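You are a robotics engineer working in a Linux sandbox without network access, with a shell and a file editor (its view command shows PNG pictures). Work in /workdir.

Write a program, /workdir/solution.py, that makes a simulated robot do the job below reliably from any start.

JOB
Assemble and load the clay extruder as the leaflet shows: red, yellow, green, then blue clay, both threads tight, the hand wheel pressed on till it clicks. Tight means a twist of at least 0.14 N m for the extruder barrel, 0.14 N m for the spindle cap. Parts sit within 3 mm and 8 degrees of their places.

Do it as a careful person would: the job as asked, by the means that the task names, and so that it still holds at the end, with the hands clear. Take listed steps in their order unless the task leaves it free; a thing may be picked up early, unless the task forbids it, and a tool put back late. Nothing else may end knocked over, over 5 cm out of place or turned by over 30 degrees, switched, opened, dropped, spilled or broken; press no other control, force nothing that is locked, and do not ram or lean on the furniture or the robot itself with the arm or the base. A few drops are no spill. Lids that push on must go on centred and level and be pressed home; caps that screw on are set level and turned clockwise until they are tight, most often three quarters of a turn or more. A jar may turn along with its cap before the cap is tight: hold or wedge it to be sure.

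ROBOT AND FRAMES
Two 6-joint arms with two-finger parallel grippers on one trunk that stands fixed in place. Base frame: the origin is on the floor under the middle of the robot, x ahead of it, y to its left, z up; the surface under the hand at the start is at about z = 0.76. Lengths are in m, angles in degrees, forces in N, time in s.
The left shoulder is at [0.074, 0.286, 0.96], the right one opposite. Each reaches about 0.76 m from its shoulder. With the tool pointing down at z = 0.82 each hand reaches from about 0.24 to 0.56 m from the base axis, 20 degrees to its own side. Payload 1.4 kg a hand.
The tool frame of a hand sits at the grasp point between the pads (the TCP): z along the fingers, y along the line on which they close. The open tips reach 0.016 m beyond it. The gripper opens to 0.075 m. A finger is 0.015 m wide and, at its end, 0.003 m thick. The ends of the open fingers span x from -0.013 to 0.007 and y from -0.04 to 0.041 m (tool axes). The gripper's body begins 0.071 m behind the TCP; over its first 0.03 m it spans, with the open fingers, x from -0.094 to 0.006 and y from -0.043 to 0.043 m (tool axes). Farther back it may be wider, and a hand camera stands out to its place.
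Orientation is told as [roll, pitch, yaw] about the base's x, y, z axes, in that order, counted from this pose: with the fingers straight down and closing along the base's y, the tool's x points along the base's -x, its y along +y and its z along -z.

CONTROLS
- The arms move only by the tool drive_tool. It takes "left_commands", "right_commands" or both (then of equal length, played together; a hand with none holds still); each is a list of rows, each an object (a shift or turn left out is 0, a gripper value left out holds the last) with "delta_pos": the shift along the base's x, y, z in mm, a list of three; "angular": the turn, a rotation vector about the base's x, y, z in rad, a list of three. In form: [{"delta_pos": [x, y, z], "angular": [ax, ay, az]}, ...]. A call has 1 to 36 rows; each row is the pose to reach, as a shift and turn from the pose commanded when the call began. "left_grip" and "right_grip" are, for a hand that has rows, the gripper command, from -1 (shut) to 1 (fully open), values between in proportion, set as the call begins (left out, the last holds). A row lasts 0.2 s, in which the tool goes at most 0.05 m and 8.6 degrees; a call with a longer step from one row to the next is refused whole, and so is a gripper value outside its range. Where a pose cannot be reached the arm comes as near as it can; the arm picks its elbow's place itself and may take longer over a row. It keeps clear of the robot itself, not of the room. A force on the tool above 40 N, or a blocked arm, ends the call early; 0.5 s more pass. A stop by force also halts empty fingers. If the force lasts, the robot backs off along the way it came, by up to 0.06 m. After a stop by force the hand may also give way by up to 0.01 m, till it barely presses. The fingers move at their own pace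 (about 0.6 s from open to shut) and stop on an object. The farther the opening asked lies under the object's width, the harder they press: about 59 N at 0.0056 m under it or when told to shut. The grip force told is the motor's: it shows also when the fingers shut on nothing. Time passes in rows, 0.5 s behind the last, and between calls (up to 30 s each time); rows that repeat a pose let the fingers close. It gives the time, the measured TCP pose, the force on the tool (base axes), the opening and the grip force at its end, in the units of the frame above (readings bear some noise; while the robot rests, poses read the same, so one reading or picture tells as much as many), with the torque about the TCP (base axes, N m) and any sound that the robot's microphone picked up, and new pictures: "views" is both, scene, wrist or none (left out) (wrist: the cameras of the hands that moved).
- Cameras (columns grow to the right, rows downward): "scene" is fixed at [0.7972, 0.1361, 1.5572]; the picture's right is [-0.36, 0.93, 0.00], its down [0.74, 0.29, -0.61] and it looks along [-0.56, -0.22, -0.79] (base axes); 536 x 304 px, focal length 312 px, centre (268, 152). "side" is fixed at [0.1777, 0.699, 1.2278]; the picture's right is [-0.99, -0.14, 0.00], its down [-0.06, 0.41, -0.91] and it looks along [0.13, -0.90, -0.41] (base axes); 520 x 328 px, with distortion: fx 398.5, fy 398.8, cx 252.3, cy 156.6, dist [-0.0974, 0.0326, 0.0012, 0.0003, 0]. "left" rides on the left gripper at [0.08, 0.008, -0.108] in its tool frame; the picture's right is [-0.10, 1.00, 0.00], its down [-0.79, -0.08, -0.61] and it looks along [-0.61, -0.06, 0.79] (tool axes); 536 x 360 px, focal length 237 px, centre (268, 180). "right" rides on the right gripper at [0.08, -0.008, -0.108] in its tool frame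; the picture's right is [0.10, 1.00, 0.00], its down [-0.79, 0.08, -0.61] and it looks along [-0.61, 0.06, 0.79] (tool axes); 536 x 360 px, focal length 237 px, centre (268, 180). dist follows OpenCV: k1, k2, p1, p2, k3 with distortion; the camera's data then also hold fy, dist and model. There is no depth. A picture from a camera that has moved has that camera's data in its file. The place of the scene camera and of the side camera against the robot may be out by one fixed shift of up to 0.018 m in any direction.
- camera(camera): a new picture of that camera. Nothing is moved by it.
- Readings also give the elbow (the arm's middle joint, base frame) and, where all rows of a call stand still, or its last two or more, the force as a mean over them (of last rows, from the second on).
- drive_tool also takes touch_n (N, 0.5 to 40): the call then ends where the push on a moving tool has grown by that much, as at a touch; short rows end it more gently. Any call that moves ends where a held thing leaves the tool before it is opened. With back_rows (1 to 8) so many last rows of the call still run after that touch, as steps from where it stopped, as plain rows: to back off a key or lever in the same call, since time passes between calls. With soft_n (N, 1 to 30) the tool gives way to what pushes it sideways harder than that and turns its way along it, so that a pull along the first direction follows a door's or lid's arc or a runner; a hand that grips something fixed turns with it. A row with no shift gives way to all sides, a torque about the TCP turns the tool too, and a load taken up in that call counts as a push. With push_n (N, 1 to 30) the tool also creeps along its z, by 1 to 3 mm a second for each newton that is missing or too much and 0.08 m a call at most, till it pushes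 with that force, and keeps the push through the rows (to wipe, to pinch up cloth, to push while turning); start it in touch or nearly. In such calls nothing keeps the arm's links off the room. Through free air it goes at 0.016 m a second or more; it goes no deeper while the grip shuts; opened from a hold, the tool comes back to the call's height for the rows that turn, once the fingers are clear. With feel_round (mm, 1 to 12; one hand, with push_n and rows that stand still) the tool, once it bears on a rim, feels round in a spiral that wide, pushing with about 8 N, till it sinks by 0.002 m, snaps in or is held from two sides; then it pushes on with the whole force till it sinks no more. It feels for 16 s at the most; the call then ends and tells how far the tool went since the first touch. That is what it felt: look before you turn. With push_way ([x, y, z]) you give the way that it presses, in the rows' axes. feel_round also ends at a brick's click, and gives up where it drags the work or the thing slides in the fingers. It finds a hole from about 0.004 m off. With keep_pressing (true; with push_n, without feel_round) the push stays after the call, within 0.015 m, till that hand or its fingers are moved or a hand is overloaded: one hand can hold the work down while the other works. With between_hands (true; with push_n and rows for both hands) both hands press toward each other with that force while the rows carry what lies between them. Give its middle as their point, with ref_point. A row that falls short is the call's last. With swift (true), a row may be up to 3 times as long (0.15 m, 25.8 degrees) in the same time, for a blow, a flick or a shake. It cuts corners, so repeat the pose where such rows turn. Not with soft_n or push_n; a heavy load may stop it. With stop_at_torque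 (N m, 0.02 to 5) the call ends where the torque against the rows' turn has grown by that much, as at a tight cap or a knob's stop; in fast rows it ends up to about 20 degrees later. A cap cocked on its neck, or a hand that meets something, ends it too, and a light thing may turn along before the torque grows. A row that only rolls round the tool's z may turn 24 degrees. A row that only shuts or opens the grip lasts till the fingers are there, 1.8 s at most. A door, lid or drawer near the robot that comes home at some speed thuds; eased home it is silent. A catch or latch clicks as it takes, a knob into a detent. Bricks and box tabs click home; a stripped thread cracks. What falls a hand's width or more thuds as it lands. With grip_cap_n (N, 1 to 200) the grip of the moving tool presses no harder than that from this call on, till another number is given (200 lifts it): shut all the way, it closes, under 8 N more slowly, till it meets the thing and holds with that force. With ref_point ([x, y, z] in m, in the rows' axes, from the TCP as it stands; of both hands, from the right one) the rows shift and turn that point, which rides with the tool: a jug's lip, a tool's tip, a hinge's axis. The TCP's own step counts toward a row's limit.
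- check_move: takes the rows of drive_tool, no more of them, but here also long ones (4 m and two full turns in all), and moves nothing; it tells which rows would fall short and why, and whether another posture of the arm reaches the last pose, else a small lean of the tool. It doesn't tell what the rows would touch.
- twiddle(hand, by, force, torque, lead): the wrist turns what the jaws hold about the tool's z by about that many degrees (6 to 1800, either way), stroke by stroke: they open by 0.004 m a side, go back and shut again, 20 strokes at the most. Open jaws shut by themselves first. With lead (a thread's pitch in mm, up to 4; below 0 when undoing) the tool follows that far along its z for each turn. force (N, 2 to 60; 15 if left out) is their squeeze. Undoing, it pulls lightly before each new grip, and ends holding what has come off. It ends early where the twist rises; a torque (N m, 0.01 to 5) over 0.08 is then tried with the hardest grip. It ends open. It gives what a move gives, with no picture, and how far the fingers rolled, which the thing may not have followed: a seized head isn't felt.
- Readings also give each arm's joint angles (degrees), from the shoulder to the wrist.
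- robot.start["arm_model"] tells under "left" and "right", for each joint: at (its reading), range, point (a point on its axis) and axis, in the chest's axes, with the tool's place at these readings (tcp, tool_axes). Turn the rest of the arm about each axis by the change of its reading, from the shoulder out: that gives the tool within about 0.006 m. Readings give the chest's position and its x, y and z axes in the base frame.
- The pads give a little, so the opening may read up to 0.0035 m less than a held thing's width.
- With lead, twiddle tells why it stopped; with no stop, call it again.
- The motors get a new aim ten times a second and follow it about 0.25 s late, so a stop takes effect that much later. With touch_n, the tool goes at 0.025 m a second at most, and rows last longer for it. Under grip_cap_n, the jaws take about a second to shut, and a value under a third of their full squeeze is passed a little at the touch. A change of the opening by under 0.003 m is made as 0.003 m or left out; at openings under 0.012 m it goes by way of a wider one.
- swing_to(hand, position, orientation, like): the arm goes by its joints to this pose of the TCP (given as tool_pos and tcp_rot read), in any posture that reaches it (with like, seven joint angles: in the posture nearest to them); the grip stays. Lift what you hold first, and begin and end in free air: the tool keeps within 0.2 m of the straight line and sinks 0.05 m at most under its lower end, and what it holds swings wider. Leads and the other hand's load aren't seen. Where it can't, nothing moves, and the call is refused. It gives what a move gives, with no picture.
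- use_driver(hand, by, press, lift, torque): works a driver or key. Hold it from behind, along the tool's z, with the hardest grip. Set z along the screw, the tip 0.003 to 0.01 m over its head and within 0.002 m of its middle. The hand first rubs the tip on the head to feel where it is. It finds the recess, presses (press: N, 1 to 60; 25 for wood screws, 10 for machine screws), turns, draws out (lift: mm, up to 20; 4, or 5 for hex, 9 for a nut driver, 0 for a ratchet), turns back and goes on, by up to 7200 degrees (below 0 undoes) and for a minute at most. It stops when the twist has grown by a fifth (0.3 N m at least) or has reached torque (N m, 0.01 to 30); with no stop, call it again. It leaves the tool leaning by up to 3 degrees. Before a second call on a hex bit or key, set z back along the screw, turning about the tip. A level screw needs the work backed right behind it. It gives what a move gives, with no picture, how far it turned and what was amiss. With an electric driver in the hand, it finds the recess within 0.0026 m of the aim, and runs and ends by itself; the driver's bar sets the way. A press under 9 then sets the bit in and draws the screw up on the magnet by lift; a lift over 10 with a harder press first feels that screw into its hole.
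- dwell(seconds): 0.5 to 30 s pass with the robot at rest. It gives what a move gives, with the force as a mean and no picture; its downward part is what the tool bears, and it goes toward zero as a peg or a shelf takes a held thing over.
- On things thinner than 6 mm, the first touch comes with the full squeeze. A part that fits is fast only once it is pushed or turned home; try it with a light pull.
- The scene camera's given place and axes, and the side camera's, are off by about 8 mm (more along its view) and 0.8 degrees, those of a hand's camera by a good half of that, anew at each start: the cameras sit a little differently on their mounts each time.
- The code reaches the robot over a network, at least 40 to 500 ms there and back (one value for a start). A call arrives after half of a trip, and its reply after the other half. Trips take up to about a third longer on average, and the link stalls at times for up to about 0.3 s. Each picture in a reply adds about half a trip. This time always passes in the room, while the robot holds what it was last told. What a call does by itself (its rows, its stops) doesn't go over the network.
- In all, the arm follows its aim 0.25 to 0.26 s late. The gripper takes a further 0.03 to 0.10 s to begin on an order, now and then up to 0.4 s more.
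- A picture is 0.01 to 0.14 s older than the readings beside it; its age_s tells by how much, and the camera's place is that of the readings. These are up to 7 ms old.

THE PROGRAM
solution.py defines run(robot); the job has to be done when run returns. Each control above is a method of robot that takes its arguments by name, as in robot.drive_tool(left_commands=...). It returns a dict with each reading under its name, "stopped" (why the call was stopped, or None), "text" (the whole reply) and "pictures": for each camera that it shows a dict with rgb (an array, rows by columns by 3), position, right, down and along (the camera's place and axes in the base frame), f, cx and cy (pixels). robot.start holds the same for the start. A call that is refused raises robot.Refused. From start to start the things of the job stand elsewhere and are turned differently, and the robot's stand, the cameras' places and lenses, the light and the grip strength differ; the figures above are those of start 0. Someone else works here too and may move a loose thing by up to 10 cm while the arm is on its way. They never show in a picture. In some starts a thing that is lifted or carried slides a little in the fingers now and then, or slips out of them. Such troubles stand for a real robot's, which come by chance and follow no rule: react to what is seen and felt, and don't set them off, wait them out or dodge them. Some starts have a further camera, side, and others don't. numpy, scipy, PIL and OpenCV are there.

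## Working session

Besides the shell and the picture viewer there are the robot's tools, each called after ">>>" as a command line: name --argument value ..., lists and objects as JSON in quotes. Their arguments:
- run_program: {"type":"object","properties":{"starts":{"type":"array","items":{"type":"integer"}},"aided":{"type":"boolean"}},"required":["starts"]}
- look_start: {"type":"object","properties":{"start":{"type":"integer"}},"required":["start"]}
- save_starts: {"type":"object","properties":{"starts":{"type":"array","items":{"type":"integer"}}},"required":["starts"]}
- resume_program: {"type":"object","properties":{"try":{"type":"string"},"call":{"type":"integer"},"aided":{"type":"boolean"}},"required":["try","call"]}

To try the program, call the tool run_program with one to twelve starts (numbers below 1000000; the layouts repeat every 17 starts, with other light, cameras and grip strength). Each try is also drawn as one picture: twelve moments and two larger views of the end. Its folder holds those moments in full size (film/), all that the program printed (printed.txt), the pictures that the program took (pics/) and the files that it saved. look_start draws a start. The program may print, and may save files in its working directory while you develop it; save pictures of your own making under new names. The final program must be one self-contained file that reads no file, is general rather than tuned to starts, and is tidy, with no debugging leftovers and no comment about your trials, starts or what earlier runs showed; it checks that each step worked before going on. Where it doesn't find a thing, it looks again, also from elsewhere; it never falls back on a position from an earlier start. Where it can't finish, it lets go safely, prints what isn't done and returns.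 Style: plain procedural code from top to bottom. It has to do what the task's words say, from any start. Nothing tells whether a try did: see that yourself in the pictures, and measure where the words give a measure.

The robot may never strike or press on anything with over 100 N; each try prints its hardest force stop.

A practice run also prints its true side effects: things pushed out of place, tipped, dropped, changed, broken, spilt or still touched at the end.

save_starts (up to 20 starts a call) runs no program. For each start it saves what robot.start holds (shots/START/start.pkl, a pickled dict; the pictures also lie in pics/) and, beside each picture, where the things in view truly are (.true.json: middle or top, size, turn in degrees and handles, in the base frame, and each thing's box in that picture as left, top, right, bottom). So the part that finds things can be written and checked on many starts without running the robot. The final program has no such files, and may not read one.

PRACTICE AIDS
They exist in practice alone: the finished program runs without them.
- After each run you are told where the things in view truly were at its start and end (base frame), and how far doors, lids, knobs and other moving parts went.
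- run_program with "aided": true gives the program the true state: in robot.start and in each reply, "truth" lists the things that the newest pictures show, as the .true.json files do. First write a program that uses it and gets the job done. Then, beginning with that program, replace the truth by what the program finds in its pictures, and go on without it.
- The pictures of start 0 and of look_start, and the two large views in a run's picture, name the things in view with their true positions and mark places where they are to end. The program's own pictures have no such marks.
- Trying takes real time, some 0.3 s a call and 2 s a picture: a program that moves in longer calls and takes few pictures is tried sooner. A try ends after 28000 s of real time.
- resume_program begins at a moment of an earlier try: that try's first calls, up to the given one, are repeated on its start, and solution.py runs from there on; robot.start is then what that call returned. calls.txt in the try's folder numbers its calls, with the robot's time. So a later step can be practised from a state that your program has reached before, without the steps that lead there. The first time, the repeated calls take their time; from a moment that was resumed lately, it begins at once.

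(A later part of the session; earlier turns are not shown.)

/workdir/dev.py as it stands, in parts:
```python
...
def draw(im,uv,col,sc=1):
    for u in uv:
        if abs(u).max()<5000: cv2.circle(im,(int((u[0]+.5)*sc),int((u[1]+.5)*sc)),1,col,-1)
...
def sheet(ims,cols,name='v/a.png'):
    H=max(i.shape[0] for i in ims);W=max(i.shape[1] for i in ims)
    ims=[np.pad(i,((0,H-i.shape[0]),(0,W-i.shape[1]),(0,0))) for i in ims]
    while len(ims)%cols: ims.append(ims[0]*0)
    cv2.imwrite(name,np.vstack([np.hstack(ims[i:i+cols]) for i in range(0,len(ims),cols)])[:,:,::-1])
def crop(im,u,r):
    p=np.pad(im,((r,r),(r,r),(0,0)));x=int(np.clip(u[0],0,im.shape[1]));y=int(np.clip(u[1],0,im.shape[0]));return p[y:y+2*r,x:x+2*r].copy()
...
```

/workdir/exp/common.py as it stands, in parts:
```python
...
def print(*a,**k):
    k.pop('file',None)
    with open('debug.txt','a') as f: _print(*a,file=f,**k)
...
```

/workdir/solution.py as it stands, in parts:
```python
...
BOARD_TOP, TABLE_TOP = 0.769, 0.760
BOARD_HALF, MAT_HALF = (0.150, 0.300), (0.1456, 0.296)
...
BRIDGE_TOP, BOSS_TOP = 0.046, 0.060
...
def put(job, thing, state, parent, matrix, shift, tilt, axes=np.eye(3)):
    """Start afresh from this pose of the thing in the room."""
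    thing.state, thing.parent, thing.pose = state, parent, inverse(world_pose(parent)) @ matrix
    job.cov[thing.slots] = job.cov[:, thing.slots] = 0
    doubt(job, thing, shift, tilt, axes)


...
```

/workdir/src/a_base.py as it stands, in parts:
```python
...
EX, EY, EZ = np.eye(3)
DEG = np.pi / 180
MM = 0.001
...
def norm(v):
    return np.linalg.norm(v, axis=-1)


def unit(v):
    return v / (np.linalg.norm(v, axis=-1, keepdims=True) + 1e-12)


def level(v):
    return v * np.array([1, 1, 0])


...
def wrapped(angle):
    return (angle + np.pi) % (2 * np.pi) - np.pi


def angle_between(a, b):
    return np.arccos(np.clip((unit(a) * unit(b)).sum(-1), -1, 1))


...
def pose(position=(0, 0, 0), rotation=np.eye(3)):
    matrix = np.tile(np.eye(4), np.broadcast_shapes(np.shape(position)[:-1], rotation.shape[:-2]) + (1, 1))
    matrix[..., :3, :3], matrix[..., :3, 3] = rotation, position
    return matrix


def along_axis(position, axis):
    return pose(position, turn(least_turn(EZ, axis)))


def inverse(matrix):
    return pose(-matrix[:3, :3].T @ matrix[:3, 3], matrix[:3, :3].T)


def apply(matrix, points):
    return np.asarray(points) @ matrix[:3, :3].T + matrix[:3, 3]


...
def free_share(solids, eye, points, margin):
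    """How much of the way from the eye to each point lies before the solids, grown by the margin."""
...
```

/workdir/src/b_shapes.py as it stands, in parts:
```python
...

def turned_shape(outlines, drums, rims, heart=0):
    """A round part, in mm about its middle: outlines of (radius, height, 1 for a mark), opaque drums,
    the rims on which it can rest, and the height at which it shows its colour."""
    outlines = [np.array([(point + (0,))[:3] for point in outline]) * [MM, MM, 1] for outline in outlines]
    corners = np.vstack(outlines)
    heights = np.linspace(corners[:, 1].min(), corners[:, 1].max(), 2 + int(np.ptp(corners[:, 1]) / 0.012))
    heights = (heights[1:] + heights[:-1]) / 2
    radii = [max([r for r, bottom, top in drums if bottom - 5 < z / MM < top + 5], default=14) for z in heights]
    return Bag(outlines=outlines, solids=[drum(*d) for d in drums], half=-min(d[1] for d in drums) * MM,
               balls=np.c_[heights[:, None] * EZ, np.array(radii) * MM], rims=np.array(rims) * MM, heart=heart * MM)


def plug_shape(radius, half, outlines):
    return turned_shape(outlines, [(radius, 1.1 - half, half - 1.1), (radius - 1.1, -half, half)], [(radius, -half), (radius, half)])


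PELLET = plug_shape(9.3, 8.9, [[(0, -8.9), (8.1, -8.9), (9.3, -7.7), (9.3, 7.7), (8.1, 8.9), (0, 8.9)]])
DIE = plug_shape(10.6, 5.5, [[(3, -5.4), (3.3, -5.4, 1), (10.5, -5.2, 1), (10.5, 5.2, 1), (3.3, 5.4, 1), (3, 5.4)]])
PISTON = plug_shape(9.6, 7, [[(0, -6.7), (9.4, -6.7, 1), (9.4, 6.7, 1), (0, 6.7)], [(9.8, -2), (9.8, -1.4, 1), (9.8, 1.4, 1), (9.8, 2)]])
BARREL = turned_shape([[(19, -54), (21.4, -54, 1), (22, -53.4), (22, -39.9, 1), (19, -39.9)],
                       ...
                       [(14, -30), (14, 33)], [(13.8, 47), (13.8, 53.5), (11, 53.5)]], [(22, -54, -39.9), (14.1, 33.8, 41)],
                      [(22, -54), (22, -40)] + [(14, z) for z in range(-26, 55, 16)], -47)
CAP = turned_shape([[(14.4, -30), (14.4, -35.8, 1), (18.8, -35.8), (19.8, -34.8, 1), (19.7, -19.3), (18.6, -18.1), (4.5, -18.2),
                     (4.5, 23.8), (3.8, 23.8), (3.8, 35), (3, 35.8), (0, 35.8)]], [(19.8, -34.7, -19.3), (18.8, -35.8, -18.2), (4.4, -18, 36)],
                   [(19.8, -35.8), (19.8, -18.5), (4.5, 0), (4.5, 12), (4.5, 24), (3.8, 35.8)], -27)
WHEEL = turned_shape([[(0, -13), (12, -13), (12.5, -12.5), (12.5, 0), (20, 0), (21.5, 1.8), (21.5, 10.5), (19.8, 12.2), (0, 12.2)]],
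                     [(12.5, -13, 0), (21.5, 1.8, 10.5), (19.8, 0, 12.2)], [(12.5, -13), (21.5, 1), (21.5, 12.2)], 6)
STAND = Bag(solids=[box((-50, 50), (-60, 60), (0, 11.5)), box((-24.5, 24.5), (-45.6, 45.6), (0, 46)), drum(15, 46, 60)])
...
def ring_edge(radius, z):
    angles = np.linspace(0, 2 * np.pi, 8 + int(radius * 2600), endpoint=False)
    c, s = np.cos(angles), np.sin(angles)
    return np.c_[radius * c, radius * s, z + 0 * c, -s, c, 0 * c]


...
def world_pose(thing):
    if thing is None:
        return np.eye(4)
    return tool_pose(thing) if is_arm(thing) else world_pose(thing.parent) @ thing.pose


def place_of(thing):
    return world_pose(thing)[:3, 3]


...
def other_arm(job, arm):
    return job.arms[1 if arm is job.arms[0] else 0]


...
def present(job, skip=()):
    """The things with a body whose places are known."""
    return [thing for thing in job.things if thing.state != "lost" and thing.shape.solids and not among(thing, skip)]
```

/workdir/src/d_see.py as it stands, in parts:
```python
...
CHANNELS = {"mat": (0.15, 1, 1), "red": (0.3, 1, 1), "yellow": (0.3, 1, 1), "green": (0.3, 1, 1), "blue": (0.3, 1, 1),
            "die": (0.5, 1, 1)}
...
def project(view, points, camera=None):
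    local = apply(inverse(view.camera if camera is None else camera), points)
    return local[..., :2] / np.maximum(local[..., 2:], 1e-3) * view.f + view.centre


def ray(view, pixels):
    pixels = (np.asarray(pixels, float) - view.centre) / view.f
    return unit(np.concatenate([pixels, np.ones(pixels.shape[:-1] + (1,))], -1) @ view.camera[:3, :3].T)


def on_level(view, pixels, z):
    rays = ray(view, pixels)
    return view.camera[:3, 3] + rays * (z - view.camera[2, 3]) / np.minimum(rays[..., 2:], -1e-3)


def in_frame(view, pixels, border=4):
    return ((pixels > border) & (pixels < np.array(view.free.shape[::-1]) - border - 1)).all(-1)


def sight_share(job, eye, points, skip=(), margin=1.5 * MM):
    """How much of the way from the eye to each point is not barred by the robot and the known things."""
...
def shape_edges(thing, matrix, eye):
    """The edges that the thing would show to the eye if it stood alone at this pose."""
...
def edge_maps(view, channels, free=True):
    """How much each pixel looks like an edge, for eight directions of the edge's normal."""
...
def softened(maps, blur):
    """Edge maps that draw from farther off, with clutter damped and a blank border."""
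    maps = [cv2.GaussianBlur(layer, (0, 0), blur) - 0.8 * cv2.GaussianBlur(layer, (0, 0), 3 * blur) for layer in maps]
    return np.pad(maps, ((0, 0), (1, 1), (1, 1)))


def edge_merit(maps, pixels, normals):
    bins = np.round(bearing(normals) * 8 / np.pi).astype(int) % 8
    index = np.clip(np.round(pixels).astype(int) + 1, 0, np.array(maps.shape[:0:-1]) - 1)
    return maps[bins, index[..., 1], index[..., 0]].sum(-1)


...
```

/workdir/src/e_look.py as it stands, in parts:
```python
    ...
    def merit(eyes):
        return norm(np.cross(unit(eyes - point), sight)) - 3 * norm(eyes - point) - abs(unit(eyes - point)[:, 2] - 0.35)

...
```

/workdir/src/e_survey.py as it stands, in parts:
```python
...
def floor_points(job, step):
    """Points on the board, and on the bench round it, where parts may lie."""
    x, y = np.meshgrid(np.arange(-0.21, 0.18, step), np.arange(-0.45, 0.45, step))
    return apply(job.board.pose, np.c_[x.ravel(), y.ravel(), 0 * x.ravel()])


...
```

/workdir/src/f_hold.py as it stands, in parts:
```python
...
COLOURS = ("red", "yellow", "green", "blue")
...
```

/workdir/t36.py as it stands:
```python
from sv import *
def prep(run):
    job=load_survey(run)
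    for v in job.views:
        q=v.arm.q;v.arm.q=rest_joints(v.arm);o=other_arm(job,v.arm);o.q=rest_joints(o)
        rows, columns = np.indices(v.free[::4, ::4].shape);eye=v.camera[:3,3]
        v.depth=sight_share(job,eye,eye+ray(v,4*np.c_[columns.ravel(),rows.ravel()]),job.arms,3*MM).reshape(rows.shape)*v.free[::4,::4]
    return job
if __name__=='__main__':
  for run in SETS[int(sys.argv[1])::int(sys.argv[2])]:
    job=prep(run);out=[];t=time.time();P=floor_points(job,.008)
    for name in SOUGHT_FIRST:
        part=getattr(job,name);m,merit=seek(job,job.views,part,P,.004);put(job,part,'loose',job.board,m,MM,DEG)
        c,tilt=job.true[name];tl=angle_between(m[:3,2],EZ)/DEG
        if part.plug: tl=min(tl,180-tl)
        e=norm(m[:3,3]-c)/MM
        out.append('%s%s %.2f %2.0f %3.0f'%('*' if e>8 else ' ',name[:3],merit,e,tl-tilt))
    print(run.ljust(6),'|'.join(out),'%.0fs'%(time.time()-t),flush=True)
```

```bash
cd /workdir && cat > src/e_t_find.py <<'E'
# ---------------------------------------------------------------- finding the parts

HUES = {"red": (358, 16, 0.4), "yellow": (55, 11, 0.5), "green": (138, 17, 0.35), "blue": (223, 13, 0.35),
        "cap": (176, 14, 0.33), "die": (47, 13, 0.45)}
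SOUGHT_FIRST = ("red", "green", "blue", "cap", "wheel", "barrel", "die", "yellow", "piston")


def floor_under(job, points):
    """The height of the bench, the board or the stand at these places."""
    on_board, on_stand = (abs(apply(inverse(world_pose(thing)), points)) for thing in (job.board, job.stand))
    inside = [(local[..., 0] < x) & (local[..., 1] < y)
              for local, x, y in ((on_stand, 0.0245, 0.0456), (on_stand, 0.05, 0.06), (on_board, *BOARD_HALF))]
    return np.select(inside, [BOARD_TOP + BRIDGE_TOP, BOARD_TOP + 0.0115, BOARD_TOP], TABLE_TOP)


def dropped(job, shape, places, yaws, tilts):
    """Hearts and axes of a shape let down over these places till it touches, its axis tilted toward the heading yaw."""
    c, s = np.cos(yaws), np.sin(yaws)
    axes = np.c_[c * np.sin(tilts), s * np.sin(tilts), np.cos(tilts)]
    aside = np.c_[-s, c, 0 * c]
    rings = np.array([(r * np.cos(a), r * np.sin(a), z - shape.heart) for r, z in shape.rims for a in np.arange(8) * np.pi / 4])
    points = rings @ np.stack([np.cross(aside, axes), aside, axes], 1) + level(places)[:, None]
    return level(places) + EZ * (floor_under(job, points) - points[..., 2]).max(1)[:, None], axes


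def settled(job, shape, places, yaws, tilts):
    """The tilts to which the shape would topple from these."""
    def height(tilts):
        hearts, axes = dropped(job, shape, places, yaws, tilts)
        return hearts[:, 2] - axes[:, 2] * shape.heart / 2

    lowest = height(tilts)
    for step in np.array([14, 8, 4, 2, 1]) * DEG:
        for way in (step, -step):
            heights = height(tilts + way)
            tilts, lowest = tilts + way * (heights < lowest), np.minimum(heights, lowest)
    return tilts


def keep_view(job, view):
    """Ready a fitted view for seeking parts: its place over the board, and how far it sees at each pixel."""
    rows, columns = np.indices(view.free[::4, ::4].shape)
    eye = view.camera[:3, 3]
    ends = eye + ray(view, 4 * np.c_[columns.ravel(), rows.ravel()])
    loose = [part for part in job.parts if part.state == "loose"]
    view.depth = sight_share(job, eye, ends, loose, 3 * MM).reshape(rows.shape) * view.free[::4, ::4]
    view.on_board = inverse(job.board.pose) @ view.camera
    return view


def colour_map(view, part):
    """How much each pixel has the colour of this part; the black wheel and the bare metal stand out by their brightness."""
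    hue, saturation, value = cv2.split(cv2.cvtColor(cv2.GaussianBlur(view.rgb, (0, 0), 0.8), cv2.COLOR_RGB2HSV))
    if part.name in HUES:
        middle, spread, least = HUES[part.name]
        likeness = np.exp(-(wrapped((hue - middle) * DEG) / (spread * DEG)) ** 4) * np.clip((saturation - least) / 0.15 + 0.5, 0, 1)
    else:
        contrast = value / np.median(value[view.free])
        contrast = (0.85 - contrast) / 0.2 if part.name == "wheel" else (contrast - 1.05) / 0.3
        likeness = np.clip((0.4 - saturation) / 0.15, 0, 1) * np.clip(contrast, 0, 1)
    if part.name in COLOURS:
        return cv2.GaussianBlur(likeness, (0, 0), 1.5)
    return np.minimum(1.7 * cv2.GaussianBlur(likeness, (0, 0), 2.5 if part.plug else 5), 1)


def outline_table(part):
    """The part's edges about its heart as seen from each elevation, with the eye on its +x side."""
    table = []
    for elevation in np.arange(-90, 91, 6) * DEG:
        eye = 0.25 * np.array([np.cos(elevation) + 1e-3, 0, np.sin(elevation)])
        edges = shape_edges(part, pose(-EZ * part.shape.heart), eye)
        table.append(edges[np.linspace(0, len(edges) - 1, 48).round().astype(int)])
    return np.array(table, np.float32)


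def outline_merits(view, camera, table, blur, hearts, axes):
    sight = unit(camera[:3, 3] - hearts)
    rise = (sight * axes).sum(1)
    front = unit(sight - rise[:, None] * axes)
    to_camera = (np.stack([front, np.cross(axes, front), axes], 1) @ camera[:3, :3]).astype(np.float32)
    edges = table[np.round(np.arcsin(rise.clip(-1, 1)) / (6 * DEG)).astype(int) + 15]
    points = edges[..., :3] @ to_camera + apply(inverse(camera), hearts)[:, None].astype(np.float32)
    flat, tangents = points[..., :2] / points[..., 2:], edges[..., 3:] @ to_camera
    normals = (tangents[..., :2] - flat * tangents[..., 2:])[..., ::-1] * np.float32([1, -1])
    pixels = flat * view.f + np.float32(view.centre)
    return edge_merit(softened(view.edges, blur), pixels, normals) / 48 * (blur + 0.8)


def pose_merits(job, views, part, hearts, axes=None, table=None, blur=1.0):
    """How well the part with its heart at each place would match the colours and, given its axes, the outlines in the views."""
    total, weights = np.zeros(len(hearts)), np.full(len(hearts), 0.3)
    for view in views:
        camera = job.board.pose @ view.on_board
        pixels, distance = project(view, hearts, camera), norm(hearts - camera[:3, 3])
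        seen = np.flatnonzero(in_frame(view, pixels, 8))
        columns, rows = pixels[seen].round().astype(int).T
        unbarred = view.depth[rows // 4, columns // 4] > distance[seen] - 0.01
        seen, merits = seen[unbarred], view.colours[rows, columns][unbarred]
        if axes is not None:
            merits = np.minimum(0.2 + merits, 1) * (outline_merits(view, camera, table, blur, hearts[seen], axes[seen]) + 0.1)
        weight = np.minimum(0.25 / distance[seen], 1.5) ** 2
        total[seen] += weight * merits
        weights[seen] += weight
    taken = norm(level(hearts - place_of(job.stand))) < 0.022
    for thing in present(job, [part, job.stand]):
        gaps = norm(hearts[:, None] - apply(world_pose(thing), thing.shape.balls[:, :3])) - thing.shape.balls[:, 3]
        taken |= gaps.min(1) < 4 * MM
    return total / weights * ~taken


def seek(job, views, part, places):
    """The resting pose round these places that the views bear out best, and its merit."""
    table, random, shape = outline_table(part), job.random, part.shape
    for view in views:
        view.edges, view.colours = edge_maps(view, CHANNELS.get(part.name, (1, 1, 1))), colour_map(view, part)
    hearts = level(places) + EZ * (floor_under(job, places) + shape.rims[:, 0].max() * 0.85)[:, None]
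    chances = pose_merits(job, views, part, hearts) ** 3 + 1e-9
    count = 20000 if part.screws else 8000
    places = places[random.choice(len(places), count, p=chances / chances.sum())] + random.normal(size=(count, 3)) * 2 * MM
    yaws = random.uniform(0, 2 * np.pi, count)
    tilts = np.where(random.random(count) < (0.9 if part.screws else 0.3), part.rest_tilt, random.choice(7, count) * 30 * DEG)
    for stage, blur in enumerate((2.5, 2, 1.5, 1.2, 1, 0.8, 0.8)):
        tilts = settled(job, shape, places, yaws, tilts) if stage else tilts
        hearts, axes = dropped(job, shape, places, yaws, tilts)
        merits = pose_merits(job, views, part, hearts, axes, table, blur)
        order = np.argsort(-merits)[:3000]
        cells = np.c_[hearts / 0.012, axes * 1.5][order] / 0.75 ** stage
        best = order[np.sort(np.unique(cells.round(), axis=0, return_index=True)[1])][:int(100 * 0.65 ** stage)]
        kin = best[np.arange(1500) % len(best)]
        steps = random.normal(size=(1500, 5)) * 0.7 ** stage * (np.arange(1500) >= len(best))[:, None]
        places, yaws, tilts = hearts[kin] + steps[:, :3] * 3 * MM, yaws[kin] + steps[:, 3] * 4 * MM / shape.half, tilts[kin] + steps[:, 4] * 0.1
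    return along_axis(hearts[best[0]] - axes[best[0]] * shape.heart, axes[best[0]]), merits[best[0]]
E
sed -i 's/P=floor_points(job,.008)/P=floor_points(job,.004)/; s/seek(job,job.views,part,P,.004)/seek(job,job.views,part,P)/' t36.py
export OMP_NUM_THREADS=1 OPENBLAS_NUM_THREADS=1; (python t36.py 0 2 > /tmp/d0.txt 2>&1 & python t36.py 1 2 > /tmp/d1.txt 2>&1; wait; cat /tmp/d0.txt /tmp/d1.txt)
```

```text
031:0   red 0.60  1   0| gre 0.63  1   0| blu 0.55  2  15| cap 0.44  2  -1| whe 0.39  0   2| bar 0.30  2  -0|*die 0.41 185 -25|*yel 0.38 185  78| pis 0.51  1   0 23s
031:2   red 0.63  1   0| gre 0.60  1   0| blu 0.62  1   0| cap 0.40  1  -1| whe 0.44  1   0| bar 0.29  1  -0| die 0.51  1   0| yel 0.51  1   0| pis 0.49  2   0 24s
031:5   red 0.58  1   0| gre 0.59  1   0| blu 0.57  1   0| cap 0.36  1  -1| whe 0.43  0   0|*bar 0.23 317  -0| die 0.54  1   0| yel 0.58  1   0| pis 0.53  2   0 23s
031:7   red 0.67  1   0| gre 0.64  0   0| blu 0.60  0   0| cap 0.45  1  -1| whe 0.44  0   0| bar 0.35  1  -0| die 0.53  1   0| yel 0.58  0   0| pis 0.32  2  40 22s
031:9   red 0.63  1   0| gre 0.63  0   0| blu 0.47  1   0| cap 0.43  2  -3| whe 0.39  1   0| bar 0.33  1  -0| die 0.49  1   0| yel 0.52  2   0| pis 0.47  1   0 22s
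031:11  red 0.65  0   0| gre 0.65  1   0| blu 0.60  1   0| cap 0.44  0   0| whe 0.41  0   0| bar 0.30  2  -1| die 0.56  1   0| yel 0.55  1  -0| pis 0.35  6 -79 23s
030:4   red 0.55  2  -0| gre 0.59  2   0| blu 0.63  1   0| cap 0.39  0  -1| whe 0.32  1   0| bar 0.24  2  -0| die 0.47  2   0| yel 0.45  2   0| pis 0.40  3   0 23s
032:14  red 0.66  1   0| gre 0.65  0   0| blu 0.61  0   0| cap 0.42  1  -1| whe 0.49  0   0| bar 0.35  1  -0| die 0.55  1   0| yel 0.48  3   0| pis 0.28  8  -0 23s
032:16  red 0.61  1   0| gre 0.58  1   0| blu 0.56  2   0| cap 0.38  1  -1| whe 0.36  0   0| bar 0.25  1   0| die 0.45  1   0| yel 0.58  1   0| pis 0.49  1   0 21s
032:17  red 0.51  1   0| gre 0.63  1   0| blu 0.41  2  15| cap 0.48  2  -1| whe 0.51  1   4| bar 0.30  1   0| die 0.49  1   5| yel 0.51  1   0| pis 0.51  1   0 23s
032:25  red 0.63  1   0| gre 0.64  1   0| blu 0.63  1   0|*cap 0.41 35  -1| whe 0.46  1   1|*bar 0.20 245  -0|*die 0.41 316   0|*yel 0.42 314  90| pis 0.40  1   0 22s
031:1   red 0.63  0   0| gre 0.66  0   0| blu 0.63  0   0| cap 0.45  1  -1| whe 0.39  1   0| bar 0.37  1   0| die 0.49  1   0| yel 0.63  0   0| pis 0.48  2   0 24s
031:3   red 0.61  1   0| gre 0.63  1   0| blu 0.61  0   0| cap 0.39  3  -0| whe 0.39  0   0| bar 0.32  1  -1| die 0.41  1  -7| yel 0.60  1   0| pis 0.51  2   0 21s
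031:6   red 0.63  1   0| gre 0.55  1   3| blu 0.59  1   0| cap 0.40  1  -0| whe 0.42  0   0| bar 0.27  0   0| die 0.46  1   0| yel 0.64  1   0| pis 0.46  2   0 23s
031:8   red 0.63  0   0| gre 0.62  0   0| blu 0.60  1   0| cap 0.40  2  -1| whe 0.52  1   1|*bar 0.19 248  -0| die 0.60  1   0| yel 0.58  0   0| pis 0.35  5  33 22s
031:10  red 0.67  1   0| gre 0.64  1   0| blu 0.61  1   0| cap 0.39  2  -1| whe 0.46  0   0| bar 0.26  1  -0| die 0.60  1   0| yel 0.58  1   0| pis 0.47  2   0 24s
031:12  red 0.61  1   0| gre 0.60  1   0| blu 0.61  1   0| cap 0.45  1   0| whe 0.40  1   0| bar 0.25  2   0|*die 0.42 155 -30|*yel 0.35 157  26| pis 0.48  2   0 21s
032:13  red 0.61  0   0| gre 0.64  1   0| blu 0.60  0   0| cap 0.40  2  -1| whe 0.40  1   0| bar 0.27  2   0| die 0.47  1   0| yel 0.60  1   0| pis 0.52  2   0 23s
032:15  red 0.63  1   0| gre 0.54  1   0| blu 0.66  0   0| cap 0.40  1  -1| whe 0.43  0   0| bar 0.27  0   0| die 0.54  1   0| yel 0.62  1   0| pis 0.31  1  -0 22s
032:21  red 0.53  4  -7| gre 0.61  2   0| blu 0.63  2   0| cap 0.40  2  -1| whe 0.40  1   0|*bar 0.24 218   4| die 0.54  2   0| yel 0.60  1   0| pis 0.36  5  90 23s
032:20  red 0.62  0   0| gre 0.65  1   0| blu 0.62  1   0| cap 0.32  1  -1| whe 0.49  0   0| bar 0.30  1  -0| die 0.46  1  -7| yel 0.54  2   0| pis 0.50  1   0 23s
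032:28  red 0.60  1   0| gre 0.62  1   0| blu 0.59  0   0| cap 0.39  2  -0| whe 0.48  1   0| bar 0.27  1  -0| die 0.46  1   0| yel 0.55  1  -0| pis 0.38  1 -78 22s
```

```bash
cd /workdir && cat > t37.py <<'E'
from t36 import *
rows=[]
for spec in sys.argv[1:]:
    run,name=spec.split('/');job=prep(run);part=getattr(job,name);c,tilt=job.true[name];P=floor_points(job,.004)
    for other in SOUGHT_FIRST[:SOUGHT_FIRST.index(name)]:
        if other in('cap','wheel','barrel'): m,_=seek(job,job.views,getattr(job,other),P)
        else: m=pose(job.true[other][0])
        put(job,getattr(job,other),'loose',job.board,m,MM,DEG)
    for tag,pl in (('local',P[norm((P-c)[:,:2])<.008+abs(part.shape.heart)]),('global',P)):
        m,merit=seek(job,job.views,part,pl);print(spec,tag,round(merit,2),((m[:3,3]-c)/MM).round(1),round(angle_between(m[:3,2],EZ)/DEG),tilt,c)
        ims=[];h=apply(m,EZ*part.shape.heart)
        for v in sorted(job.views,key=lambda v:norm(v.camera[:3,3]-h)):
            u=project(v,h)
            if in_frame(v,u) and v.free[int(u[1]),int(u[0])] and len(ims)<10:
                im=up(v,2);draw(im,project(v,shape_edges(part,m,v.camera[:3,3])[::3,:3]),(255,0,255),2);ims.append(crop(im,u*2,85)[::-1,::-1])
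                ims.append(crop(cv2.resize(np.dstack([v.colours*255]*3).astype(np.uint8),None,fx=2,fy=2),u*2,85)[::-1,::-1])
        rows+=ims+[ims[0]*0]*(10-len(ims))
sheet(rows,10)
E
python t37.py 031:5/barrel 031:8/barrel 032:21/barrel
```

```text
031:5/barrel local 0.23 [ 0.7  0.2 -0.3] 95 95 [0.3948 0.2208 0.788 ]
031:5/barrel global 0.23 [ 1.1  0.1 -0.3] 95 95 [0.3948 0.2208 0.788 ]
031:8/barrel local 0.2 [ 2.5  2.3 -1. ] 96 95 [0.4688 0.2553 0.788 ]
031:8/barrel global 0.2 [ 2.1  2.3 -1. ] 96 95 [0.4688 0.2553 0.788 ]
032:21/barrel local 0.21 [ 1.4  2.9 -0.3] 95 95 [0.453  0.1232 0.788 ]
032:21/barrel global 0.24 [217.6  -4.   -5.4] 99 95 [0.453  0.1232 0.788 ]
```

View /workdir/v/a.png

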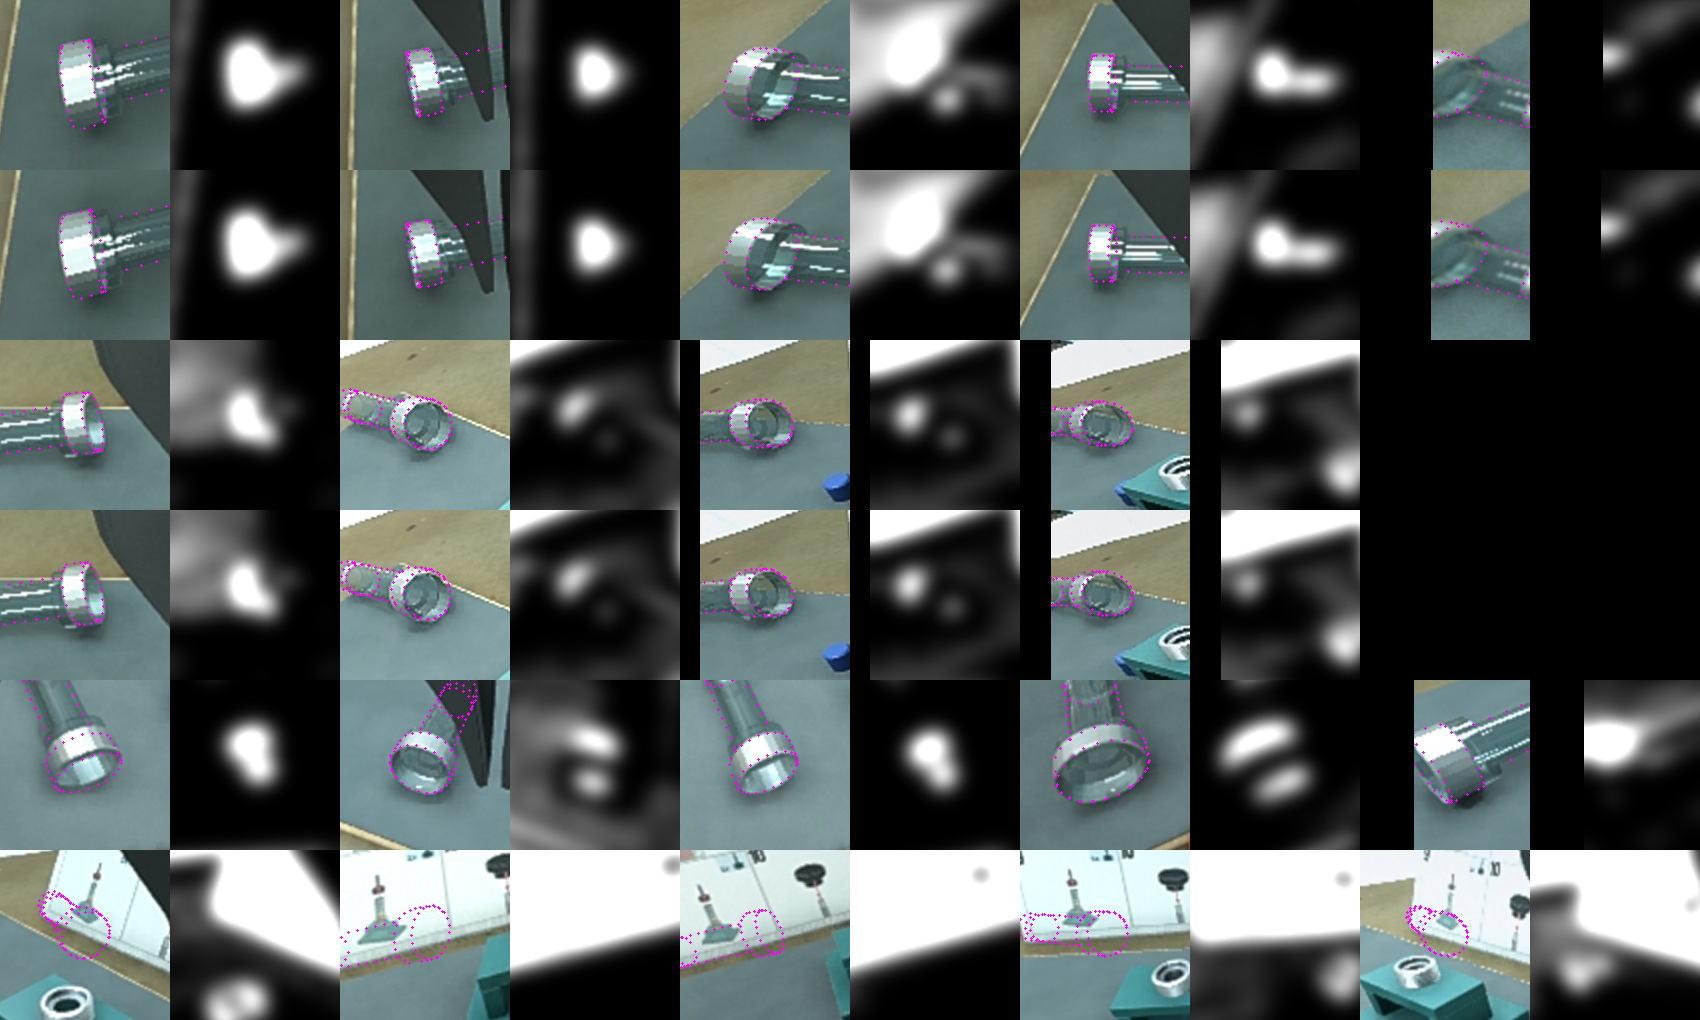

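```bash
cd /workdir && python - <<'E'
s=open('src/e_t_find.py').read()
a=s.index('def keep_view');b=s.index('def seek')
new='''def keep_view(job, view):
    """Ready a fitted view for seeking parts: its place over the board, how far it sees, and where it shows the bench."""
    rows, columns = np.indices(view.free.shape)
    pixels, eye = np.stack([columns, rows], -1), view.camera[:3, 3]
    loose = [part for part in job.parts if part.state == "loose"]
    ends = eye + ray(view, pixels[::4, ::4].reshape(-1, 2))
    view.depth = sight_share(job, eye, ends, loose, 3 * MM).reshape(rows[::4, ::4].shape) * view.free[::4, ::4]
    view.bench = view.free & (apply(inverse(job.board.pose), on_level(view, pixels, TABLE_TOP))[..., 0] < 0.2)
    view.on_board = inverse(job.board.pose) @ view.camera
    return view


def colour_map(view, part):
    """How much each pixel has the colour of this part; the black wheel and the bare metal stand out by their brightness."""
    hue, saturation, value = cv2.split(cv2.cvtColor(cv2.GaussianBlur(view.rgb, (0, 0), 0.6), cv2.COLOR_RGB2HSV))
    contrast = value / np.median(value[view.bench])
    if part.name in HUES:
        middle, spread, least = HUES[part.name]
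        likeness = np.exp(-(wrapped((hue - middle) * DEG) / (spread * DEG)) ** 4) * np.clip((saturation - least) / 0.15 + 0.5, 0, 1)
        likeness *= np.clip((contrast - 0.7) / 0.4, 0, 1) if part.name in ("die", "yellow") else 1
    else:
        contrast = (0.9 - contrast) / 0.2 if part.name == "wheel" else (contrast - 1.05) / 0.25
        likeness = np.clip((0.4 - saturation) / 0.15, 0, 1) * np.clip(contrast, 0, 1)
    return likeness * view.bench


def spread_over(rows, count):
    return rows[np.linspace(0, len(rows) - 1, count).round().astype(int)]


def look_table(part):
    """For each elevation of an eye on the part's +x side, about its heart: 48 of its edges, 24 points that have its
    colour and 8 that are dark."""
    table, shape = [], part.shape
    for elevation in np.arange(-90, 91, 6) * DEG:
        eye = 0.25 * np.array([np.cos(elevation) + 1e-3, 0, np.sin(elevation)])
        rows = [spread_over(shape_edges(part, np.eye(4), eye), 48)]
        for rings, count in ((shape.paint, 24), (shape.dark, 8)):
            points = np.vstack([ring_edge(*ring) for ring in rings * MM])
            points = points[free_share(shape.solids, eye, points[:, :3], -0.6 * MM) == 1]
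            rows.append(spread_over(points, count) if len(points) else np.tile([0, 0.05, 0, 0, 0, 0], (count, 1)))
        table.append(np.vstack(rows) - np.r_[EZ * shape.heart, 0, 0, 0])
    return np.array(table, np.float32)


def sampled(image, pixels):
    return cv2.remap(image, pixels, None, cv2.INTER_LINEAR)


def likeness(view, camera, table, blur, hearts, axes):
    """How well the outlines and colours of a part at each of these poses match the view."""
    sight = unit(camera[:3, 3] - hearts)
    rise = (sight * axes).sum(1)
    front = unit(sight - rise[:, None] * axes)
    to_camera = (np.stack([front, np.cross(axes, front), axes], 1) @ camera[:3, :3]).astype(np.float32)
    rows = table[np.round(np.arcsin(rise.clip(-1, 1)) / (6 * DEG)).astype(int) + 15]
    points = rows[..., :3] @ to_camera + apply(inverse(camera), hearts)[:, None].astype(np.float32)
    flat, tangents = points[..., :2] / points[..., 2:], rows[:, :48, 3:] @ to_camera
    normals = (tangents[..., :2] - flat[:, :48] * tangents[..., 2:])[..., ::-1] * np.float32([1, -1])
    pixels = (flat * view.f + view.centre).astype(np.float32)
    outline = edge_merit(softened(view.edges, blur), pixels[:, :48], normals) / 48 * (blur + 0.8)
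    colours = sampled(cv2.GaussianBlur(view.colours, (0, 0), 0.6 * blur), pixels[:, 48:])
    return (outline + 0.05) * (0.15 + colours[:, :24].mean(1) * (1 - 0.7 * colours[:, 24:].mean(1)))


def pose_merits(job, views, part, hearts, axes=None, table=None, blur=1.0):
    """How well the views bear out the part at each pose or, without axes, its colour at each place."""
    total, weights = np.zeros(len(hearts)), np.full(len(hearts), 0.3)
    for view in views:
        camera = job.board.pose @ view.on_board
        pixels, distance = project(view, hearts, camera), norm(hearts - camera[:3, 3])
        seen = np.flatnonzero(in_frame(view, pixels, 8))
        columns, rows = pixels[seen].round().astype(int).T
        unbarred = view.depth[rows // 4, columns // 4] > distance[seen] - 0.01
        seen = seen[unbarred]
        weight = np.minimum(0.25 / distance[seen], 1.5) ** 2
        weights[seen] += weight
        if axes is None:
            total[seen] += weight * cv2.GaussianBlur(view.colours, (0, 0), 2)[rows, columns][unbarred]
        elif len(seen):
            total[seen] += weight * likeness(view, camera, table, blur, hearts[seen], axes[seen])
    taken = norm(level(hearts - place_of(job.stand))) < 0.022
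    for thing in present(job, [part, job.stand]):
        gaps = norm(hearts[:, None] - apply(world_pose(thing), thing.shape.balls[:, :3])) - thing.shape.balls[:, 3]
        taken |= gaps.min(1) < 4 * MM
    return total / weights * ~taken


'''
s=s[:a]+new+s[b:]
s=s.replace("outline_table(part), job.random","look_table(part), job.random").replace("view.edges, view.colours = edge_maps(view, CHANNELS.get(part.name, (1, 1, 1))), colour_map(view, part)","view.edges, view.colours = edge_maps(view, CHANNELS.get(part.name, (1, 1, 1))) * view.bench, colour_map(view, part)")
s=s.replace("shape.rims[:, 0].max() * 0.85","shape.rims[:, 0].max() * (1.8 if part.screws else 1.1)")
open('src/e_t_find.py','w').write(s)
s=open('src/b_shapes.py').read()
s=s.replace('''def turned_shape(outlines, drums, rims, heart=0):''','''def turned_shape(outlines, drums, rims, paint, dark, heart=0):''')
s=s.replace("rims=np.array(rims) * MM, heart=heart * MM)","rims=np.array(rims) * MM, heart=heart * MM, paint=np.array(paint), dark=np.array(dark))")
s=s.replace("def plug_shape(radius, half, outlines):","def plug_shape(radius, half, outlines, paint, dark):").replace("[(radius, -half), (radius, half)])","[(radius, -half), (radius, half)],\n paint + [(r, -z) for r, z in paint], dark + [(r, -z) for r, z in dark])")
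s=s.replace("(8.1, 8.9), (0, 8.9)]])","(8.1, 8.9), (0, 8.9)]], [(2, 8.9), (6, 8.9), (9.3, 3)], [(30, 0)])")
s=s.replace("(3.3, 5.4, 1), (3, 5.4)]])","(3.3, 5.4, 1), (3, 5.4)]], [(7, 5.5)], [(0.8, 5.5)])")
s=s.replace("(9.8, 1.4, 1), (9.8, 2)]])","(9.8, 1.4, 1), (9.8, 2)]], [(2, 7), (6, 7), (9.6, 4.3)], [(9.8, 0)])")
s=s.replace("range(-26, 55, 16)], -47)","range(-26, 55, 16)], [(22, -50), (22, -44), (14.1, 37.4)], [(22, -61), (22, -31)], -47)")
s=s.replace("(3.8, 35.8)], -27)","(3.8, 35.8)], [(19.8, -31), (19.8, -23), (17, -35.8), (12, -18.2)], [(30, -27)], -27)")
s=s.replace("(21.5, 12.2)], 6)","(21.5, 12.2)], [(7, 12.2), (16, 12.2), (21.5, 6), (12.5, -7), (7, -13)], [(30, 6)], 6)")
open('src/b_shapes.py','w').write(s)
s=open('t36.py').read()
s=s.replace("    return job\nif","        rr,cc=np.indices(v.free.shape);v.bench=v.free&(apply(inverse(job.board.pose),on_level(v,np.stack([cc,rr],-1),TABLE_TOP))[...,0]<.2)\n    return job\nif")
open('t36.py','w').write(s)
E
export OMP_NUM_THREADS=1 OPENBLAS_NUM_THREADS=1; (python t36.py 0 2 > /tmp/d0.txt 2>&1 & python t36.py 1 2 > /tmp/d1.txt 2>&1; wait; cat /tmp/d0.txt /tmp/d1.txt)
```

```text
031:0   red 0.56  1   0| gre 0.62  1   0| blu 0.53  1   9| cap 0.21  3  -1| whe 0.26  1   1| bar 0.20  2  -0|*die 0.20 184 -25|*yel 0.13 186  69| pis 0.32  1   0 20s
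031:2   red 0.56  1   0| gre 0.53  1   0| blu 0.61  1   0| cap 0.27  0  -1| whe 0.32  1   0| bar 0.15  1  -0| die 0.30  1   0| yel 0.37  0   0| pis 0.32  1   0 25s
031:5   red 0.46  1   0| gre 0.53  1   0| blu 0.54  1   0| cap 0.28  2  -1| whe 0.26  0   0| bar 0.14  0  -0| die 0.49  1   0| yel 0.34  1   0| pis 0.32  2   0 22s
031:7   red 0.61  1   0| gre 0.64  1   0| blu 0.59  0   0| cap 0.34  1  -1| whe 0.30  0   0| bar 0.18  1  -0| die 0.23  1   0| yel 0.53  1   0| pis 0.19  5 -22 20s
031:9   red 0.60  1   0| gre 0.60  0   0| blu 0.42  1   0| cap 0.31  2  -3| whe 0.23  0   0| bar 0.16  1  -0| die 0.37  1   0| yel 0.31  1   0| pis 0.28  1   0 21s
031:11  red 0.56  1   0| gre 0.57  1   0| blu 0.57  1   0| cap 0.25  1  -0| whe 0.28  1   0| bar 0.15  1  -1| die 0.46  1   0| yel 0.46  1  -0| pis 0.14  4 -68 25s
030:4   red 0.45  3 -90| gre 0.48  2   0| blu 0.60  1   0| cap 0.25  1  -0| whe 0.24  1   0| bar 0.12  3  -0| die 0.30  2   0| yel 0.33  1   0| pis 0.28  2   0 23s
032:14  red 0.58  1   0| gre 0.64  0   0| blu 0.55  0   0| cap 0.29  1  -1| whe 0.35  0   0| bar 0.19  1   0| die 0.42  1   0| yel 0.34  1  90|*pis 0.13 194 -56 24s
032:16  red 0.53  1   0| gre 0.56  0   0| blu 0.49  2   0| cap 0.30  2  -1| whe 0.26  0   0| bar 0.18  1  -0| die 0.29  1   0| yel 0.36  1   0| pis 0.31  1   0 23s
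032:17  red 0.49  0   0| gre 0.60  0   0| blu 0.35  3  70| cap 0.22  3  -1| whe 0.39  1   0| bar 0.18  1   0| die 0.23  1   4| yel 0.33  0   0| pis 0.31  1   0 22s
032:25  red 0.60  1   0| gre 0.57  1   0| blu 0.59  1   0|*cap 0.27 34  -1| whe 0.29  1   2| bar 0.09  4   0| die 0.25  1   0| yel 0.43  1   0| pis 0.25  1   0 19s
031:1   red 0.60  1   0| gre 0.62  1   0| blu 0.60  0   0| cap 0.34  2  -1| whe 0.32  0   0| bar 0.20  1   0| die 0.33  1   0| yel 0.41  1   0| pis 0.32  2   0 23s
031:3   red 0.55  2   0| gre 0.58  1   0| blu 0.57  1   0| cap 0.29  1  -1| whe 0.29  0   0| bar 0.23  1  -1|*die 0.17 563 -37|*yel 0.12 561  30| pis 0.33  2   0 19s
031:6   red 0.56  1   0| gre 0.43  1   9| blu 0.55  1   0| cap 0.33  1  -1| whe 0.30  0   0| bar 0.17  0  -1| die 0.28  1   0| yel 0.47  1   0| pis 0.31  2   0 23s
031:8   red 0.60  0   0| gre 0.52  0   0| blu 0.56  0   0| cap 0.26  1  -1| whe 0.38  1   1| bar 0.15  2   0| die 0.29  1   0| yel 0.42  2   0| pis 0.21  6  83 21s
031:10  red 0.62  1   0| gre 0.60  1   0| blu 0.61  1   0| cap 0.31  2  -1| whe 0.38  0   0| bar 0.17  1  -0| die 0.46  1   0| yel 0.40  1   0| pis 0.30  2   0 23s
031:12  red 0.56  1   0| gre 0.56  2   0| blu 0.60  1   0| cap 0.27  1   0| whe 0.27  0   0| bar 0.13  1   0|*die 0.17 156 -30|*yel 0.17 156  40| pis 0.32  2   0 19s
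032:13  red 0.57  0   0| gre 0.63  1   0| blu 0.56  0   0| cap 0.31  0  -0| whe 0.30  1   0| bar 0.18  2   0|*die 0.18 417   0|*yel 0.15 17  74| pis 0.32  1   0 22s
032:15  red 0.60  1   0| gre 0.46  1   0| blu 0.63  0   0| cap 0.28  1  -1| whe 0.36  1   0| bar 0.09  0   1| die 0.28  1   0| yel 0.41  1   0|*pis 0.12 340 -56 22s
032:21  red 0.47  4  -6| gre 0.53  2   0| blu 0.61  2   0| cap 0.28  2  -1| whe 0.33  0   0| bar 0.14  3  -0| die 0.44  2   0| yel 0.36  0   0| pis 0.25  1   0 25s
032:20  red 0.49  0   0| gre 0.56  1   0| blu 0.58  1   0| cap 0.20  3  -1| whe 0.36  0   0| bar 0.20  1  -1| die 0.25  0  -7| yel 0.35  1   0| pis 0.32  1   0 23s
032:28  red 0.56  1   0| gre 0.59  1   0| blu 0.58  1   0| cap 0.25  1   0| whe 0.34  1   0| bar 0.12  2  -0| die 0.40  1   0| yel 0.43  1  -0| pis 0.16  3 -65 21s
```

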